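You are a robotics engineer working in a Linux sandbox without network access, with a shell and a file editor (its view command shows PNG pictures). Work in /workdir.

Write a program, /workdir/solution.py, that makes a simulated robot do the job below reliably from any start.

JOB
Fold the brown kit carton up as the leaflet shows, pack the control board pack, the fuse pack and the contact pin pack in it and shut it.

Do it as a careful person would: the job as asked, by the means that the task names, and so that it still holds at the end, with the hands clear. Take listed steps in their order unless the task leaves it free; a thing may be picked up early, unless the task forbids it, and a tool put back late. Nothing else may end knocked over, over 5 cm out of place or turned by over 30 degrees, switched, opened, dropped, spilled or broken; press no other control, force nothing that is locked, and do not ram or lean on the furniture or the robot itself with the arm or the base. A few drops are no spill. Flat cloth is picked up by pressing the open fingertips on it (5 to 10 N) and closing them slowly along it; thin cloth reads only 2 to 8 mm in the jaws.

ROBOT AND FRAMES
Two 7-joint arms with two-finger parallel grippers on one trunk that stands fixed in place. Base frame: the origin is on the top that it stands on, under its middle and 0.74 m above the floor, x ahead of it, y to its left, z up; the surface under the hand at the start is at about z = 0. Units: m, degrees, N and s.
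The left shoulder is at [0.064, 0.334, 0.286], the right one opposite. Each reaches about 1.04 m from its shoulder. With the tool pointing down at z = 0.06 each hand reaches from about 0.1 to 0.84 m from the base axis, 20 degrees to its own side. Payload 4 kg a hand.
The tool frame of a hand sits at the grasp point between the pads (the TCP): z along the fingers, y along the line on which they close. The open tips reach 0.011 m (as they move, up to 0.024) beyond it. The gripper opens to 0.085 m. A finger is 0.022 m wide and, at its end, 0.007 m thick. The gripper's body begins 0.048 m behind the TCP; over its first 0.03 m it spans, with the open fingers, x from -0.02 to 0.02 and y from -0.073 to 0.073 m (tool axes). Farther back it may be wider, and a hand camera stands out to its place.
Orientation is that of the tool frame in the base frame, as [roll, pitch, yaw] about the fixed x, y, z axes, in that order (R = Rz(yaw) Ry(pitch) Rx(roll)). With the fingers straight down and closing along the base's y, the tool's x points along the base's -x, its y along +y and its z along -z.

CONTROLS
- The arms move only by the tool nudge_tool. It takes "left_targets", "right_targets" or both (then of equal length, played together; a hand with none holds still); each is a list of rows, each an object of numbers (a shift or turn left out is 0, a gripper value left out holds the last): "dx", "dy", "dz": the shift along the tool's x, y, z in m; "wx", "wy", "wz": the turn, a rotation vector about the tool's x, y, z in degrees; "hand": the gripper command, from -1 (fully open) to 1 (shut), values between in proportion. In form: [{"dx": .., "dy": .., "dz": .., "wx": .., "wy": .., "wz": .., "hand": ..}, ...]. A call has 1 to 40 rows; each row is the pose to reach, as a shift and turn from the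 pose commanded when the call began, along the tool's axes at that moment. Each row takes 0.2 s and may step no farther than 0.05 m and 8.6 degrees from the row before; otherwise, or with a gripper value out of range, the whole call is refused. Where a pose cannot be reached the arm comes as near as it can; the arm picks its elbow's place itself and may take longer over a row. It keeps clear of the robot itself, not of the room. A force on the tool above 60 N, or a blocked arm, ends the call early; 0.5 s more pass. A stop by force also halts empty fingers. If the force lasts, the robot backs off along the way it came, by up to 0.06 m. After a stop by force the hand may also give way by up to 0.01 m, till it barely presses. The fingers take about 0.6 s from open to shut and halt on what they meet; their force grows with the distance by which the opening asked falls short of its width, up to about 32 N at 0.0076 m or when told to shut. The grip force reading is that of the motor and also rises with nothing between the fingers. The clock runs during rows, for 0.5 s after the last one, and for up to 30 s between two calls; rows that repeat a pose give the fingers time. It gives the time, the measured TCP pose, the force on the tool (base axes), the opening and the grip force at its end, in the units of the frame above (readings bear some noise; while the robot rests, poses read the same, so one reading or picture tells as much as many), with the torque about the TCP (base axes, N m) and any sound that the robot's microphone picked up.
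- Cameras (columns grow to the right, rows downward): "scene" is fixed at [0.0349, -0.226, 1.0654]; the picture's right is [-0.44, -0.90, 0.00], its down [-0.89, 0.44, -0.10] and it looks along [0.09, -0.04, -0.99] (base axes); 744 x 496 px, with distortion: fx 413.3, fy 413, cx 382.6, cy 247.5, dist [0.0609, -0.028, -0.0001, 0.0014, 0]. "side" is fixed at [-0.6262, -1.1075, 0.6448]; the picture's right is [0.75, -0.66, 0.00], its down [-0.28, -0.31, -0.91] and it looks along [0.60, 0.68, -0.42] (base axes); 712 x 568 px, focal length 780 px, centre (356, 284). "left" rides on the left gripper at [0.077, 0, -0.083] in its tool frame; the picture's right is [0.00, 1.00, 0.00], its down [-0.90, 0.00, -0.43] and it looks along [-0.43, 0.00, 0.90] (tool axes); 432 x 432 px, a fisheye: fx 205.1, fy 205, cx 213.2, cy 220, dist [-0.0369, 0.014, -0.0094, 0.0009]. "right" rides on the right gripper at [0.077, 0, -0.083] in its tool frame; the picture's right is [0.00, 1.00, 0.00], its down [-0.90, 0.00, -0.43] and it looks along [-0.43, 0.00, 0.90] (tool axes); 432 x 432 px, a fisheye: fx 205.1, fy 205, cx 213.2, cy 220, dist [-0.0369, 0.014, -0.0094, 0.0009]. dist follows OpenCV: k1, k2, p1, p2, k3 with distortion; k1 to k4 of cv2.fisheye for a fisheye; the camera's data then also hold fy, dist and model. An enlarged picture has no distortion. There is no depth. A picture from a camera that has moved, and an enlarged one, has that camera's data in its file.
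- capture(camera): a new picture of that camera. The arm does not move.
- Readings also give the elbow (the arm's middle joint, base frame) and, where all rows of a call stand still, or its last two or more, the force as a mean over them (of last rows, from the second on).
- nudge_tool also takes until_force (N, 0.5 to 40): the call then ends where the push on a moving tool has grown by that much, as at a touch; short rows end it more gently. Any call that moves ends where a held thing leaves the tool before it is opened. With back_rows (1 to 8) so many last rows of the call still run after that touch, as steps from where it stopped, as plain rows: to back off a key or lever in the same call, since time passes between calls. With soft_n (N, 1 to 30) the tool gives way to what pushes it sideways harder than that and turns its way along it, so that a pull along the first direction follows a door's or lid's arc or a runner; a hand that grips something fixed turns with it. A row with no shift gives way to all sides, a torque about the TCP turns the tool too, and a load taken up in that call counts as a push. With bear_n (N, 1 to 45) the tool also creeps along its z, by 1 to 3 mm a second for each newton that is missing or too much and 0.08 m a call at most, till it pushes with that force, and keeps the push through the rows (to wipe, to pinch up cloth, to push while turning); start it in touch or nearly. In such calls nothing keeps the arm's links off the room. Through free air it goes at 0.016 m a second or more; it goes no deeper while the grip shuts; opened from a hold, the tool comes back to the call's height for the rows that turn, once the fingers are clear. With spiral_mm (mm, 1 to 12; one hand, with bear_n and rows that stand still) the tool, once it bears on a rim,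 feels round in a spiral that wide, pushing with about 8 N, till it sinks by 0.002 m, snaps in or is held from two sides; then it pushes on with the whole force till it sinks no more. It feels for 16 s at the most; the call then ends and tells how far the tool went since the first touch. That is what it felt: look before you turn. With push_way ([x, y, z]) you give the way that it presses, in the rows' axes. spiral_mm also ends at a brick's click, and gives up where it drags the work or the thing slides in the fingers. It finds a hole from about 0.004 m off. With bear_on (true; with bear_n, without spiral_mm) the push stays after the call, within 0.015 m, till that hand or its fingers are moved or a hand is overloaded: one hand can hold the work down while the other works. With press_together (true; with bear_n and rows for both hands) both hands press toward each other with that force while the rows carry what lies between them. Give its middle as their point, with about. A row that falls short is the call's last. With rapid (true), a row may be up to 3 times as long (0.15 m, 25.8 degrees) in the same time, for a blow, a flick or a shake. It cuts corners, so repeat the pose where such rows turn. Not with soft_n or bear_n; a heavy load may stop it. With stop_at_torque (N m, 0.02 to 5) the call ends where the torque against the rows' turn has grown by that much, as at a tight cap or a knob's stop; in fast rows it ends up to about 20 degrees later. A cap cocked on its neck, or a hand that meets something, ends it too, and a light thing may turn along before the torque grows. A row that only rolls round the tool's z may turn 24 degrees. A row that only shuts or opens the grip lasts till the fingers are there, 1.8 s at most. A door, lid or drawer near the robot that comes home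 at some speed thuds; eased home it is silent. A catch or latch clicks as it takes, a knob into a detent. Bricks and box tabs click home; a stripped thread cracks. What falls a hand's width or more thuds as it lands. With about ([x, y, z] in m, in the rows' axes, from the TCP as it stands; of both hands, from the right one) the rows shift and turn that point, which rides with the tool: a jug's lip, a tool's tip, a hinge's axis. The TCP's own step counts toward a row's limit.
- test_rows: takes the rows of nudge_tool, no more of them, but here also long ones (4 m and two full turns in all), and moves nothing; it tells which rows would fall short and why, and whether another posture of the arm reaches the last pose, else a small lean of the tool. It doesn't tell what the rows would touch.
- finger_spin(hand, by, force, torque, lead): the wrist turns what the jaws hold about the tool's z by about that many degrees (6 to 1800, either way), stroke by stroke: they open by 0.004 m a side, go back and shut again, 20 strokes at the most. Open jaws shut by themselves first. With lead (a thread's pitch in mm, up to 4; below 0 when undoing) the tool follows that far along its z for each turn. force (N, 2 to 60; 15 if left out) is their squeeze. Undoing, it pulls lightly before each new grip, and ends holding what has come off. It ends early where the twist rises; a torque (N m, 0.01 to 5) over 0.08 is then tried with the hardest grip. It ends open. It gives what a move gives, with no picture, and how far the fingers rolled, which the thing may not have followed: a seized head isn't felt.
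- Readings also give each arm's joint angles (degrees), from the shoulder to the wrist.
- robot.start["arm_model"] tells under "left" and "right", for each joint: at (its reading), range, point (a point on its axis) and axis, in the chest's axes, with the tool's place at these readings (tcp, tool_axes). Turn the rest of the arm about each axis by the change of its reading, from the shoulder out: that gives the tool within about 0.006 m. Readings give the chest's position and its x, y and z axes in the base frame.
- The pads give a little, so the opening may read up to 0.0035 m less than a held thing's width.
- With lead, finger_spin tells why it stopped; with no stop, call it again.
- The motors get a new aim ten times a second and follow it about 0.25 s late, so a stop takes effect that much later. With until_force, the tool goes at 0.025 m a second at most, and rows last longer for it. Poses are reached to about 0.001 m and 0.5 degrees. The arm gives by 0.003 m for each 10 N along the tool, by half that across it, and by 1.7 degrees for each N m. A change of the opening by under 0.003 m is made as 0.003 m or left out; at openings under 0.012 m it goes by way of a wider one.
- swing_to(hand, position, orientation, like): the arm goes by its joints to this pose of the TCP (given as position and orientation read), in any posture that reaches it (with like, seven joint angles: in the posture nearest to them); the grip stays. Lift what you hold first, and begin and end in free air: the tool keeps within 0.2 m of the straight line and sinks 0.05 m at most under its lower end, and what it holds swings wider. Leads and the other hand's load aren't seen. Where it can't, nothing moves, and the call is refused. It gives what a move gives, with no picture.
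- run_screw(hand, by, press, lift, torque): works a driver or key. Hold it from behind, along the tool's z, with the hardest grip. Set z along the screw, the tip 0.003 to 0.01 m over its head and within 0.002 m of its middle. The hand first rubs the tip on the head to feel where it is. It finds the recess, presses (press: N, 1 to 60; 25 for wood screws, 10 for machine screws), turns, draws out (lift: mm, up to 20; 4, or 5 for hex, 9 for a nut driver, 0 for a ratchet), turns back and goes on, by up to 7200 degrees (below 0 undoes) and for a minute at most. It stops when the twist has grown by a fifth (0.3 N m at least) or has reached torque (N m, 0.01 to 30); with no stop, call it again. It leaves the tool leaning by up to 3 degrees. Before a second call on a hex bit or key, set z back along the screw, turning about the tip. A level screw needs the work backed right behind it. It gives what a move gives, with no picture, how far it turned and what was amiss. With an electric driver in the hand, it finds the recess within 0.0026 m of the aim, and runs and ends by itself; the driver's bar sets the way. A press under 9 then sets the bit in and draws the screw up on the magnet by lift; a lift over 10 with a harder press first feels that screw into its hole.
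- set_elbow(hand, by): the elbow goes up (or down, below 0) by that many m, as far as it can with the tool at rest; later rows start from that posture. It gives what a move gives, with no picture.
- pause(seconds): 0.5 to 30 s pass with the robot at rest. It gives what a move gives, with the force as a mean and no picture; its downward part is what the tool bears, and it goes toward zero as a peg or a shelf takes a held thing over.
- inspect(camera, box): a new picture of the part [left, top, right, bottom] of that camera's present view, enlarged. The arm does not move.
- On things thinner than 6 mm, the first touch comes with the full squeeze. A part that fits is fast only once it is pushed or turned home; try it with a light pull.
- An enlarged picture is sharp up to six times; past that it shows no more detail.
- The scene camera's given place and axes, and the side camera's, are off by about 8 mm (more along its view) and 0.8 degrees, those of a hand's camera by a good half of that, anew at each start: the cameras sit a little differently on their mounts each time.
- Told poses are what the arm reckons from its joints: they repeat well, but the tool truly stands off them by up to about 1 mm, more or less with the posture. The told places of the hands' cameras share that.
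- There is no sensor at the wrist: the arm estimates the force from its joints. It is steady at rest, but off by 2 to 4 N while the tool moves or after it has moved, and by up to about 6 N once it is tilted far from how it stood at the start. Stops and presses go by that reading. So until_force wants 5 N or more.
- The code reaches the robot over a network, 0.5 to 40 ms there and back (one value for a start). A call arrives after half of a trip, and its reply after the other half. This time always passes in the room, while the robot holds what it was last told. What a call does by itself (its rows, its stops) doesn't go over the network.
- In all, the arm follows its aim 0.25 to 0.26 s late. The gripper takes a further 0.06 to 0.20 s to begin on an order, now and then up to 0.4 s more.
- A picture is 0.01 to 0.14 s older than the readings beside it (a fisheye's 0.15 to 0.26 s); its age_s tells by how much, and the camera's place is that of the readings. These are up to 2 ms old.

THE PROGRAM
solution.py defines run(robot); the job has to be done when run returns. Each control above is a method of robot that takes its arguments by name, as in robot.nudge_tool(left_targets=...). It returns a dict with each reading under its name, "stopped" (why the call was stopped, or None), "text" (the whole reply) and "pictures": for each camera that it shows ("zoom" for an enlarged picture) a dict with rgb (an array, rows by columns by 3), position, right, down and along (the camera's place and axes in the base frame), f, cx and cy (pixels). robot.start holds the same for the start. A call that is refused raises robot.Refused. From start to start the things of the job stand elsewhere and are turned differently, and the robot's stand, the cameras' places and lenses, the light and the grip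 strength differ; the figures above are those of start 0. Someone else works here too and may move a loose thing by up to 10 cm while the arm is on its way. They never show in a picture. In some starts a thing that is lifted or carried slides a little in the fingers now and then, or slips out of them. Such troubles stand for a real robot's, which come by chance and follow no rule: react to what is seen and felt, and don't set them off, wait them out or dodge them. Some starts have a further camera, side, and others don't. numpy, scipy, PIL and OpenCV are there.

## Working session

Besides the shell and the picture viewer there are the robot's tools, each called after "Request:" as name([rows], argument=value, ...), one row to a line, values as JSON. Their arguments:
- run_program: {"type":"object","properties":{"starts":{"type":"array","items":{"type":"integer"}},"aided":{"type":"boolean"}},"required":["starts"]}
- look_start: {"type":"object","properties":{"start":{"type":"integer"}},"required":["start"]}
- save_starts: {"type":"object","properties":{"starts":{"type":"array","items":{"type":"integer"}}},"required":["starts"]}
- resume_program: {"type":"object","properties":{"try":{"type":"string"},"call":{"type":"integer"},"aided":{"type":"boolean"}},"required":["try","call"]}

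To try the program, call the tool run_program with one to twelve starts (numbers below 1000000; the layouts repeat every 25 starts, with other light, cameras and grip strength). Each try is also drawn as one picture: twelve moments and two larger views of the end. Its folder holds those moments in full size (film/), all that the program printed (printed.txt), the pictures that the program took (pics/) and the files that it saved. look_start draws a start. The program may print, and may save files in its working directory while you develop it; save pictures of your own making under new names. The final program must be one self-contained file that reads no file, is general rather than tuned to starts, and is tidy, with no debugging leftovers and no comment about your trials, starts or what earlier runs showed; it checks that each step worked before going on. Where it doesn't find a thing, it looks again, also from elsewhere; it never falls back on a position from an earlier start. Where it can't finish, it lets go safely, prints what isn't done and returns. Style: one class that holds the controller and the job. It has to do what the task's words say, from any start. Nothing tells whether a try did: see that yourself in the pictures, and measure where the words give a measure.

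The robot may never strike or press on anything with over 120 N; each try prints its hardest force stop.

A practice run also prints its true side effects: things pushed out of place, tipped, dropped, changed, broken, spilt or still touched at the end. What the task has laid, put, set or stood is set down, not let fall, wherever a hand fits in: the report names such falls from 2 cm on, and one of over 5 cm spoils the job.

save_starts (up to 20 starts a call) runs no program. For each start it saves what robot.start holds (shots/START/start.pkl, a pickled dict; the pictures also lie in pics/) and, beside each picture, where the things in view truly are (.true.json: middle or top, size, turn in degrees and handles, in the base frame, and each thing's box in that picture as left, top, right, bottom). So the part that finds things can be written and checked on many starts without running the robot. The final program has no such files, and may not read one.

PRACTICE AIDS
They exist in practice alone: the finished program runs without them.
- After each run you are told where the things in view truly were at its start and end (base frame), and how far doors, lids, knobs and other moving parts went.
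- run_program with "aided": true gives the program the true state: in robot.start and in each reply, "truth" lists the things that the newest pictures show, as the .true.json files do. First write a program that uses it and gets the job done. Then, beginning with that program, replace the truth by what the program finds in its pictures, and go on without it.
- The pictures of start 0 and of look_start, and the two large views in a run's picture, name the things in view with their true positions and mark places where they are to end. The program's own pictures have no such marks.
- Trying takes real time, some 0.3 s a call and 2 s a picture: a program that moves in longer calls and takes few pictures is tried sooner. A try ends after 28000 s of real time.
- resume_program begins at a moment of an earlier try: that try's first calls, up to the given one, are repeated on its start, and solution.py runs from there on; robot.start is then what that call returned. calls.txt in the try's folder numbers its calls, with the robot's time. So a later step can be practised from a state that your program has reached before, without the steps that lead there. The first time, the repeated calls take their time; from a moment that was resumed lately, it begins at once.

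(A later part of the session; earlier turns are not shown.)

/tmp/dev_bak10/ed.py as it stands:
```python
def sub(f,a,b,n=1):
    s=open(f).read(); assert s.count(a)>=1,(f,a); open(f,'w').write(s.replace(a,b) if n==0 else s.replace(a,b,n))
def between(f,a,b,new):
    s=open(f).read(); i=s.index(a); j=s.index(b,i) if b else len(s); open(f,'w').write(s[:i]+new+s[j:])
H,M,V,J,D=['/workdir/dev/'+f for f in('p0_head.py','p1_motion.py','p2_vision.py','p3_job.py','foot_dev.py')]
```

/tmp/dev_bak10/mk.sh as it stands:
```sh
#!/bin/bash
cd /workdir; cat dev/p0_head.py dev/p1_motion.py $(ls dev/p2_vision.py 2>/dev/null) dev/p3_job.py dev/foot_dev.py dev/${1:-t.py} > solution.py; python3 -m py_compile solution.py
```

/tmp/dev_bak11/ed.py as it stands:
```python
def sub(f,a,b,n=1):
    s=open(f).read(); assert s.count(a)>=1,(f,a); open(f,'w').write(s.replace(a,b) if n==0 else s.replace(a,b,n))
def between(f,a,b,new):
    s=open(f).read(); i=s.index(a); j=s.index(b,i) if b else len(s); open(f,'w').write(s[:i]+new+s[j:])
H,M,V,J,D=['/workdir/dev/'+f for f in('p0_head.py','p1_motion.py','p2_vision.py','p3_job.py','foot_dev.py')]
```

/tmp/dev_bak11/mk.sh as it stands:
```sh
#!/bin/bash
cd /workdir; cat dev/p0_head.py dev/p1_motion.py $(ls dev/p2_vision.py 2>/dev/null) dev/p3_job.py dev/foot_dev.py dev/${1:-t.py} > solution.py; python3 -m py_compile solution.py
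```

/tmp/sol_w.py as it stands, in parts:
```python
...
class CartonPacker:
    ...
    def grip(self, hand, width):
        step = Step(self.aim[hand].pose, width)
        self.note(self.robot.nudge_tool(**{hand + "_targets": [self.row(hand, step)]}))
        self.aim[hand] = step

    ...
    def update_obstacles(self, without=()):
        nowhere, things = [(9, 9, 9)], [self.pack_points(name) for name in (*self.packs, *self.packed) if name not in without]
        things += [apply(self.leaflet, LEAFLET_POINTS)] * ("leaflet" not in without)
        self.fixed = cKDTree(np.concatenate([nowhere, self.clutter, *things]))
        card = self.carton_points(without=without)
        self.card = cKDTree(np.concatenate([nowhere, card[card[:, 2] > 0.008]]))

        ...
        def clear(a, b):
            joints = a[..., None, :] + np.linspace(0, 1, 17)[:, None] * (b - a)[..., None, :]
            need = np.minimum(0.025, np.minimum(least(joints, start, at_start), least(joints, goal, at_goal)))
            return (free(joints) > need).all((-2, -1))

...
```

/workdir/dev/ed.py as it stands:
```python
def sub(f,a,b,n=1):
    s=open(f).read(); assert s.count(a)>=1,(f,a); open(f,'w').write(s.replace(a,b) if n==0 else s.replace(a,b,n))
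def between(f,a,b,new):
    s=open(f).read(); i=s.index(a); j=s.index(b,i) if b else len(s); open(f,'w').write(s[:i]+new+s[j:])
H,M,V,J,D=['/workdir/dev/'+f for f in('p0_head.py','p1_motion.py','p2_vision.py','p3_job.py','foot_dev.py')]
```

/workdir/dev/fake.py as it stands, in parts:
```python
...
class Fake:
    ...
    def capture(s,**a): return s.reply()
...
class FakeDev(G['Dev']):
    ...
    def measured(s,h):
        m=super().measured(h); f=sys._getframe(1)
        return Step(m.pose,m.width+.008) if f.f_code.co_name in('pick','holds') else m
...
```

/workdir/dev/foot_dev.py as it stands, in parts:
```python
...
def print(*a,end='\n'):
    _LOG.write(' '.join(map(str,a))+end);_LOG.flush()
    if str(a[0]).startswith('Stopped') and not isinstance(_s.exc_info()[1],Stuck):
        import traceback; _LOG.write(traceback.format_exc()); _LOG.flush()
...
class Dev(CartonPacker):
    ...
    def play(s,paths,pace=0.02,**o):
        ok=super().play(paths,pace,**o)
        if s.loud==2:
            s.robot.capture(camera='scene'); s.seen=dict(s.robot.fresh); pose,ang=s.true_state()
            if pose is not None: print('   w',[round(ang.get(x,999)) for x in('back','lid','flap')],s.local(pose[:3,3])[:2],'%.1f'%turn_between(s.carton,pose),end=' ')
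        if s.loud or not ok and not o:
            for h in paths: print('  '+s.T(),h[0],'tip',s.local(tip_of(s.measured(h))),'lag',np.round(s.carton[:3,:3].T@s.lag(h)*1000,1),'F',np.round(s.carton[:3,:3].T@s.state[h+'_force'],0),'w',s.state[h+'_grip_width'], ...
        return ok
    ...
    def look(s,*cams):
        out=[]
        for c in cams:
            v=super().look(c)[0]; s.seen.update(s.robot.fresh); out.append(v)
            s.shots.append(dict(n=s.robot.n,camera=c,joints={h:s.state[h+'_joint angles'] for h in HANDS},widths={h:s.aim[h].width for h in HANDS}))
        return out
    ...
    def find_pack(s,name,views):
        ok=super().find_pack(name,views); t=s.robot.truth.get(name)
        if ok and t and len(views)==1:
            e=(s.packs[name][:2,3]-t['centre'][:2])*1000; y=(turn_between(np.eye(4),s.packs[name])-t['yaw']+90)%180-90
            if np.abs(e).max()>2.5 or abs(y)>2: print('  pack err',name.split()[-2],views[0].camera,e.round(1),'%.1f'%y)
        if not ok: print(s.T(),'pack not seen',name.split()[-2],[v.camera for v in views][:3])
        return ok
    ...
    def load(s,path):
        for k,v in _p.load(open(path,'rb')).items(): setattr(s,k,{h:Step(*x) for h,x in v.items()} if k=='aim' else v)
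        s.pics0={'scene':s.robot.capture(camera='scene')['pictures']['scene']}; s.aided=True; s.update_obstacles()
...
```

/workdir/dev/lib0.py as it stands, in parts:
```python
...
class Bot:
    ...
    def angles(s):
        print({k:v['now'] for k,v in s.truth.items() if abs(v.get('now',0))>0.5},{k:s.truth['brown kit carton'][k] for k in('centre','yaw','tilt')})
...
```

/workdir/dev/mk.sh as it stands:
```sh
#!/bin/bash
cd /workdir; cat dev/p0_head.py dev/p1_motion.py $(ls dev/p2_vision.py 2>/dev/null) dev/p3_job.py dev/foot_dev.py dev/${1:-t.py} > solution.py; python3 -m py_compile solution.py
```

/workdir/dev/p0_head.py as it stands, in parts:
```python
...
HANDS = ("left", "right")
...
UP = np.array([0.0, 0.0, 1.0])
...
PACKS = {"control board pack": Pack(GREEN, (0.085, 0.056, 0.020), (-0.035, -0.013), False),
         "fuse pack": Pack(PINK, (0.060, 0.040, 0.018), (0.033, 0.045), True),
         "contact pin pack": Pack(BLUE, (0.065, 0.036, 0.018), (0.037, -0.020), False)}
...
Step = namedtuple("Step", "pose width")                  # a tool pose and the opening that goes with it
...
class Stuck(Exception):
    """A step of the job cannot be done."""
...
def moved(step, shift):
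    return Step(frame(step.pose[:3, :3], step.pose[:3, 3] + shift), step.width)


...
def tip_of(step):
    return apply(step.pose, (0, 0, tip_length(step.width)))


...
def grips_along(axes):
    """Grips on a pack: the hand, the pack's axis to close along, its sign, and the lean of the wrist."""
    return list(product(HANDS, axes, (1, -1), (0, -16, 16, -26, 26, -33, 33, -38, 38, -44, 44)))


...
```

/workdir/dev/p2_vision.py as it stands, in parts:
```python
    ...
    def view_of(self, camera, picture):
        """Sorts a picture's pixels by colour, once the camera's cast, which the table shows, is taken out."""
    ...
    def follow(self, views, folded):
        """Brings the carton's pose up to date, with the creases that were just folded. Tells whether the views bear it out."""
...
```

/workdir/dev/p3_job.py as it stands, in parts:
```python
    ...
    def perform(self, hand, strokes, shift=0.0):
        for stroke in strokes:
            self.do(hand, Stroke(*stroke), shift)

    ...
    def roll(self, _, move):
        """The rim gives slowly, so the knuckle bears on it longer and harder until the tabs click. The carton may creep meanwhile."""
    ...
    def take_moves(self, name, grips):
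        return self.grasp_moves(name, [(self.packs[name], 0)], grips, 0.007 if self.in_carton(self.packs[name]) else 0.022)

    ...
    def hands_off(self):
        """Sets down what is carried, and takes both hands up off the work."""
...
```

View /workdir/dev/s1.png

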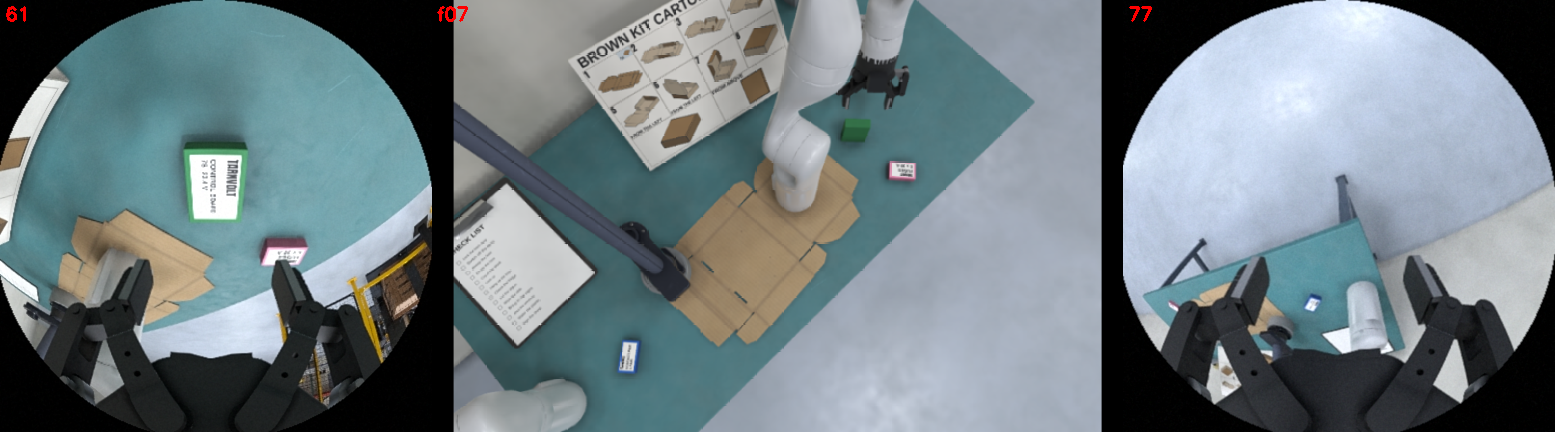

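```bash
cd /workdir/dev; grep -h "heard" ../runs/08[12]_*/log.txt | sed 's/.*\[//' | cut -c1-70 | sort | uniq -c; cat > /tmp/e.py <<'E'
from ed import *
between(J,"    def roll(self, _, move):","    # ------------------------------------------------------------------ the back wall",'''    def roll(self, _, move):
        """The rim gives slowly, so the knuckle bears on it longer and harder until the tabs click. The carton may creep meanwhile.

        Once they have clicked the wall is fast, even if a hand is stopped after that.
        """
        hand, (*rolling, slide, press, clear, seat, away) = move.hand, move.tag
        self.sounds.clear()
        try:
            self.perform(hand, rolling)
            self.angles = {**self.angles, "front": 90, "rim": 70, "inner": 100}
            for farther, deeper in product((0, 0.002, 0.005, 0.008), (0, 0.002, 0.004)):
                if farther and not deeper and not self.sounds:
                    self.follow(self.look(*HANDS), ())
                if not self.sounds and (not deeper or np.linalg.norm(self.state[hand + "_force"]) < 49):
                    self.perform(hand, [slide] * (not deeper) + [(press.steps, press.pace, 2)], -farther * self.lengthwise - deeper * UP)
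            self.perform(hand, [clear, seat, away] if self.sounds else [clear, away])
        except Stuck:
            self.hands_off()
        if not self.sounds:
            self.angles = {**self.angles, "front": 48, "rim": 38, "inner": 72} if self.angles["front"] > 80 else self.angles
            raise Stuck("the tabs of the front wall do not click into their slots")

''')
E
PYTHONPATH=. python3 /tmp/e.py
cat > t5.py <<'E'
def trial(d):
    for k,v in _p.load(open('/workdir/runs/082_start118/map.pkl','rb')).items(): setattr(d,k,v)
    d.leaflet_home=d.leaflet; d.update_obstacles(); name='control board pack'; hand='left'
    d.casts={}
    def tell(w):
        d.robot.capture(camera=hand); t=d.robot.fresh.get(name); print(w,tip_of(d.measured(hand)).round(4),d.state[hand+'_grip_width'],d.state[hand+'_grasp_force'],d.state[hand+'_force'],t and (t['centre'],t['yaw'],t.get('tilt')))
    v=d.view_of(hand,d.robot.capture(camera=hand)['pictures'][hand]); d.find_pack(name,[v]); print(d.packs[name][:2,3]); tell('start')
    m=min(d.take_moves(name,[g for g in grips_along([0,1]) if g[0]==hand]),key=lambda m:np.abs(m.steps[0].pose-d.aim[hand].pose).max()); print(m.tag[0])
    above,_,down=m.steps; width=PACKS[name].size[m.tag[0][1]]
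    d.play({hand:[above,moved(down,0.028*UP)]},0.03); tell('near')
    print(d.play({hand:[down]},0.008,until_force=12)); tell('down')
    d.grip(hand,width-0.009); tell('grip')
    d.grip(hand,down.width); tell('open')
    d.play({hand:[Step(above.pose,d.aim[hand].width)]},0.02); tell('up')
E
./mk.sh t5.py
```

```text
     23 'heard: click, click']
      1 'heard: thud', 'stopped (right hand): the held thing left the tool; th
```

Request:
resume_program(try="082_start118", call=61, aided=true)

```text
start 118: the program ran to its end; ended at 143 s after 12 calls; force stops 0; side effects: none; picture: runs/083_start118/film.png
truly, at the start (base frame, m): brown kit carton middle [0.094, 0.144, 0.002], turned 5.0 degrees; control board pack middle [0.048, 0.549, 0.01], turned -45.0 degrees; brown kit carton inside top [0.094, 0.146, 0.003], turned 5.0 degrees; fuse pack middle [0.193, 0.541, 0.009], turned -137.0 degrees; contact pin pack middle [0.08, -0.172, 0.009], turned 133.0 degrees; brown kit carton right front ear middle [0.217, 0.052, 0.002], turned to -0.0 degrees (shut 90.0, open 0.0); brown kit carton right side middle [0.209, 0.154, 0.002], turned to 0.0 degrees (shut 90.0, open 0.0); brown kit carton right back ear middle [0.201, 0.254, 0.002], turned to 0.0 degrees (shut 90.0, open 0.0); brown kit carton wall top middle [0.104, 0.016, 0.002], turned to -0.0 degrees (shut 90.0, open 0.0); brown kit carton front wall middle [0.102, 0.044, 0.002], turned to -0.0 degrees (shut 90.0, open 0.0); brown kit carton inner wall middle [0.107, -0.01, 0.002], turned to 0.0 degrees (shut 90.0, open 0.0); brown kit carton right lid wing middle [0.182, 0.351, 0.002], turned to 0.0 degrees (shut 90.0, open 0.0); brown kit carton back wall middle [0.086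, 0.245, 0.002], turned to -0.0 degrees (shut 90.0, open 0.0)
truly, at the end (base frame, m): brown kit carton middle [0.094, 0.144, 0.002], turned 5.0 degrees; control board pack middle [0.09, 0.525, 0.01], turned -42.0 degrees; brown kit carton inside top [0.094, 0.146, 0.003], turned 5.0 degrees; fuse pack middle [0.193, 0.541, 0.009], turned -137.0 degrees; contact pin pack middle [0.08, -0.172, 0.009], turned 133.0 degrees; brown kit carton lid flap middle [0.07, 0.43, 0.002], turned to 0.0 degrees (shut 90.0, open 0.0); brown kit carton lid middle [0.078, 0.34, 0.002], turned to 0.0 degrees (shut 90.0, open 0.0); brown kit carton left lid wing middle [-0.028, 0.334, 0.002], turned to 0.0 degrees (shut 90.0, open 0.0); brown kit carton right lid wing middle [0.182, 0.351, 0.002], turned to 0.0 degrees (shut 90.0, open 0.0); brown kit carton back wall middle [0.086, 0.245, 0.002], turned to -0.0 degrees (shut 90.0, open 0.0); brown kit carton left back ear middle [-0.029, 0.234, 0.002], turned to 0.0 degrees (shut 90.0, open 0.0); brown kit carton right back ear middle [0.201, 0.254, 0.002], turned to 0.0 degrees (shut 90.0, open 0.0); leaflet middle [-0.27, 0.344, 0.133], turned 81.0 degrees; tape dispenser middle [-0.33, 0.73, 0.036], turned 100.0 degrees; brown kit carton left side middle [-0.021, 0.135, 0.002], turned to 0.0 degrees (shut 90.0, open 0.0); brown kit carton right side middle [0.209, 0.154, 0.002], turned to 0.0 degrees (shut 90.0, open 0.0)
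truly, parts that move: brown kit carton right front ear turns from 90 (shut) to 0 (open) degrees: -0 at the start, -0 to -0 on the way, -0 at the end; brown kit carton right side turns from 90 (shut) to 0 (open) degrees: 0 at the start, 0 to 0 on the way, 0 at the end; brown kit carton right back ear turns from 90 (shut) to 0 (open) degrees: 0 at the start, 0 to 0 on the way, 0 at the end; brown kit carton wall top turns from 90 (shut) to 0 (open) degrees: -0 at the start, -0 to -0 on the way, -0 at the end; brown kit carton front wall turns from 90 (shut) to 0 (open) degrees: -0 at the start, -0 to -0 on the way, -0 at the end; brown kit carton inner wall turns from 90 (shut) to 0 (open) degrees: 0 at the start, 0 to 0 on the way, 0 at the end; brown kit carton right lid wing turns from 90 (shut) to 0 (open) degrees: 0 at the start, 0 to 0 on the way, 0 at the end; brown kit carton back wall turns from 90 (shut) to 0 (open) degrees: -0 at the start, -0 to -0 on the way, -0 at the end
```

```bash
cd /workdir; cat runs/083_start118/log.txt | tail -60
```

```text
[0.0475 0.5483]
start [0.0456 0.548  0.1136] 0.0784 0.1 [1.0, -0.2, 0.0] ([0.048, 0.549, 0.01], -45.0, 0)
('left', 1, -1, -16)
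near [0.047  0.5497 0.0407] 0.0784 0.1 [-0.2, 0.0, 1.0] ([0.102, 0.537, 0.01], -40.0, 0)
False
down [0.0473 0.5505 0.019 ] 0.0788 1.6 [-1.2, -0.5, 3.5] ([0.102, 0.537, 0.01], -40.0, 0)
grip [0.0492 0.5511 0.0168] 0.0496 8.8 [1.2, 2.5, 20.9] ([0.088, 0.523, 0.01], -41.0, 0)
open [0.0477 0.5528 0.0264] 0.0784 0.0 [-0.3, -1.0, -1.2] ([0.09, 0.525, 0.01], -42.0, 0)
up [0.0467 0.5485 0.1134] 0.0784 0.1 [1.6, -1.6, 0.1] ([0.09, 0.525, 0.01], -42.0, 0)
#12 t143 c0 END
```

```bash
cd /workdir/dev; grep -n "    def " p1_motion.py p2_vision.py p3_job.py | awk -F'def ' '{print $1 $2}' | cut -c1-140; cat t5.py
```

```text
p1_motion.py:2:    __init__(self, robot):
p1_motion.py:28:    note(self, reply):
p1_motion.py:33:    measured(self, hand):
p1_motion.py:37:    joints(self, hand):
p1_motion.py:40:    lag(self, hand):
p1_motion.py:44:    play(self, paths, pace=0.02, **options):
p1_motion.py:69:    row(self, hand, step):
p1_motion.py:75:    grip(self, hand, width):
p1_motion.py:80:    swing(self, hand, joints):
p1_motion.py:93:    read_arm(self, hand):
p1_motion.py:102:    forward(self, hand, joints):
p1_motion.py:121:    inverse(self, hand, joints, goals, rounds):
p1_motion.py:135:    first_guesses(self, hand, poses):
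p1_motion.py:137:        about(axis, angles):
p1_motion.py:160:    mount_balls(self):
p1_motion.py:168:    carton_points(self, pose=None, without=(), angles=None):
p1_motion.py:173:    pack_points(self, name):
p1_motion.py:177:    update_obstacles(self, without=()):
p1_motion.py:184:    balls(self, hand, joints, width):
p1_motion.py:190:    balls_now(self, hand):
p1_motion.py:193:    clearance(self, balls, slack=None, touching=True):
p1_motion.py:218:    gap(balls, others):
p1_motion.py:235:    plans(self, moves, slack=0.012, touching=True, samples=12):
p1_motion.py:276:    lone_plans(self, moves, slack=0.012):
p1_motion.py:281:    best_beside(self, plans, hand, others, limit=np.inf):
p1_motion.py:295:    best_pair(self, firsts, seconds):
p1_motion.py:305:    route(self, hand, goal, width, direct, ceiling=None):
p1_motion.py:312:        free(joints):
p1_motion.py:319:        least(joints, end, at_end):
p1_motion.py:323:        clear(a, b):
p1_motion.py:355:    travel(self, hand, goal, width=None):
p1_motion.py:375:    swing_in_parts(self, hand, goal):
p1_motion.py:381:    park(self, hand, *others):
p1_motion.py:391:    make_way(self, plan):
p1_motion.py:397:    take_up(self, *plans):
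p1_motion.py:399:        arrive(plan):
p2_vision.py:3:    view_of(self, camera, picture):
p2_vision.py:30:    look(self, *cameras):
p2_vision.py:35:    pixels(self, view, points, error=None):
p2_vision.py:52:    kinds_at(self, view, points):
p2_vision.py:55:    search(self, views, probes, seeds, yaws, pitch):
p2_vision.py:75:    seeds(self, views, kind, height, pitch, least=0.02):
p2_vision.py:84:    find_carton(self, views, turned=180):
p2_vision.py:98:    find_pack(self, name, views):
p2_vision.py:119:    in_carton(self, pose):
p2_vision.py:122:    centre_on_label(self, view, pose, length, width, height):
p2_vision.py:131:    seek_pack(self, name):
p2_vision.py:140:    find_leaflet(self, views, seeds, yaw):
p2_vision.py:145:        probes(margin):
p2_vision.py:154:    track_leaflet(self, last):
p2_vision.py:162:    map_table(self, views):
p2_vision.py:191:    cover(self, view, pose, angles):
p2_vision.py:201:    mismatch(self, views, angles=None):
p2_vision.py:216:    edges(self, view, pose, angles, reach):
p2_vision.py:253:    fit(self, views, reaches, doubts, calibrate=False):
p2_vision.py:262:        unpack(values):
p2_vision.py:268:        misses(values):
p2_vision.py:293:    align(self, views, pose, angles):
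p2_vision.py:304:    guess_lid(self, views):
p2_vision.py:315:    follow(self, views, folded):
p2_vision.py:320:            doubt(angle):
p2_vision.py:331:    track(self, folded=()):
p2_vision.py:353:    clear_view(self):
p2_vision.py:359:    look_from_afar(self):
p2_vision.py:363:    look_from(self, hands, target, yaws, height):
p2_vision.py:377:    calibrate(self):
p2_vision.py:396:    survey(self):
p3_job.py:3:    at(self, u, v, height=CARD / 2):
p3_job.py:7:    across(self):
p3_job.py:11:    lengthwise(self):
p3_job.py:14:    crease(self, name, offset=0.0):
p3_job.py:20:    closings(self):
p3_job.py:23:    slanted(self, axes, degrees):
p3_job.py:29:    pins(self, *spots):
p3_job.py:40:    rim_pins(self, places):
p3_job.py:49:    corner_at(self, point, axes):
p3_job.py:54:    pin(self, move):
p3_job.py:66:    unpin(self):
p3_job.py:71:    rise(self, hand, height=0.09):
p3_job.py:75:    pair(self, fold, without=()):
p3_job.py:98:    stage(self, plan, pin):
p3_job.py:113:    corrected(self, step):
p3_job.py:117:    perform(self, hand, strokes, shift=0.0):
p3_job.py:121:    do(self, hand, stroke, shift=0.0):
p3_job.py:129:    nose_at(self, point, out, axes):
p3_job.py:134:    lift_grips(self, out, fair_lean=20):
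p3_job.py:142:    lift_strokes(self, crease, out, length, axes, gap=0.009):
p3_job.py:144:        nose(radius, degrees):
p3_job.py:152:    lift(self, name, move):
p3_job.py:177:    flat_work(self, name, length, angle, offset, spots):
p3_job.py:190:    side_works(self, name):
p3_job.py:194:    wing_works(self, name):
p3_job.py:198:    flap_works(self, name):
p3_job.py:203:    ear_works(self, name):
p3_job.py:221:            against(degrees, height, reach=0.042):
p3_job.py:235:    front_pins(self):
p3_job.py:239:    inner_wall(self, wall, roll):
p3_job.py:246:    bend_works(self, _):
p3_job.py:260:    pinch_works(self, _):
p3_job.py:266:            behind(degrees):
p3_job.py:269:            gripping(degrees, reach, width=0.0):
p3_job.py:281:    front_works(self, _):
p3_job.py:294:    roll_works(self, _):
p3_job.py:302:            leaning(degrees):
p3_job.py:305:            tips(*places):
p3_job.py:324:    roll(self, _, move):
p3_job.py:348:    lid_works(self, _):
p3_job.py:353:            holding(back, lid, width=0.0):
p3_job.py:368:    shut_work(self, u):
p3_job.py:373:        on_lid(back, lid, reach):
p3_job.py:378:            leaning(degrees):
p3_job.py:381:            pressing(lid, reach, lean, back=90):
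p3_job.py:385:            caging(lid, lean, gap=0.0):
p3_job.py:409:    shut_works(self, _):
p3_job.py:412:    tuck_steps(self, u, pinning, farther):
p3_job.py:418:        on_flap(lid, flap, reach, beyond):
p3_job.py:428:    shut(self, _, move):
p3_job.py:455:    drag_moves(self, goal):
p3_job.py:488:    drag(self, goal):
p3_job.py:517:    swept(self, after):
p3_job.py:522:    mount_gap(self, points):
p3_job.py:527:    room(self, poses):
p3_job.py:532:    first_stop(self, start, goal):
p3_job.py:540:    stations(self, after):
p3_job.py:545:        cost(pose):
p3_job.py:560:    station_for(self, fold):
p3_job.py:579:    slide_to(self, goal):
p3_job.py:592:    make_room(self, fold):
p3_job.py:606:    leaflet_moves(self, goal):
p3_job.py:615:            at_corner(pose, depth, width):
p3_job.py:625:    slide_leaflet(self, goal):
p3_job.py:646:    set_leaflet_back(self):
p3_job.py:662:    set_carton_clear(self):
p3_job.py:666:        room(pose):
p3_job.py:674:    restore_leaflet(self):
p3_job.py:685:    grasp_moves(self, name, poses, grips, spare):
p3_job.py:698:    take_moves(self, name, grips):
p3_job.py:701:    put_plans(self, name, poses, grips):
p3_job.py:705:    carry_plans(self, name, poses, axes):
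p3_job.py:713:    pick(self, name, take):
p3_job.py:735:    holds(self):
p3_job.py:741:    hover(self, put):
p3_job.py:747:    set_down(self, hand, down, leeway=0.06):
p3_job.py:757:    bare_places(self, name, swept, for_good):
p3_job.py:774:    set_aside(self, name, swept, next_grips=()):
p3_job.py:776:        ways_to(poses):
p3_job.py:796:    place_of(self, name):
p3_job.py:801:    places_for(self, name):
p3_job.py:805:    bring_in_reach(self, name, axes):
p3_job.py:815:    carry_in(self, name):
p3_job.py:839:    pack(self, name):
p3_job.py:853:    folds(self):
p3_job.py:855:        plain(_, move):
p3_job.py:873:    make(self, fold):
p3_job.py:901:    hands_off(self):
p3_job.py:912:    attempt(self, steps):
p3_job.py:922:    run(self):
def trial(d):
    for k,v in _p.load(open('/workdir/runs/082_start118/map.pkl','rb')).items(): setattr(d,k,v)
    d.leaflet_home=d.leaflet; d.update_obstacles(); name='control board pack'; hand='left'
    d.casts={}
    def tell(w):
        d.robot.capture(camera=hand); t=d.robot.fresh.get(name); print(w,tip_of(d.measured(hand)).round(4),d.state[hand+'_grip_width'],d.state[hand+'_grasp_force'],d.state[hand+'_force'],t and (t['centre'],t['yaw'],t.get('tilt')))
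    v=d.view_of(hand,d.robot.capture(camera=hand)['pictures'][hand]); d.find_pack(name,[v]); print(d.packs[name][:2,3]); tell('start')
    m=min(d.take_moves(name,[g for g in grips_along([0,1]) if g[0]==hand]),key=lambda m:np.abs(m.steps[0].pose-d.aim[hand].pose).max()); print(m.tag[0])
    above,_,down=m.steps; width=PACKS[name].size[m.tag[0][1]]
    d.play({hand:[above,moved(down,0.028*UP)]},0.03); tell('near')
    print(d.play({hand:[down]},0.008,until_force=12)); tell('down')
    d.grip(hand,width-0.009); tell('grip')
    d.grip(hand,down.width); tell('open')
    d.play({hand:[Step(above.pose,d.aim[hand].width)]},0.02); tell('up')
```

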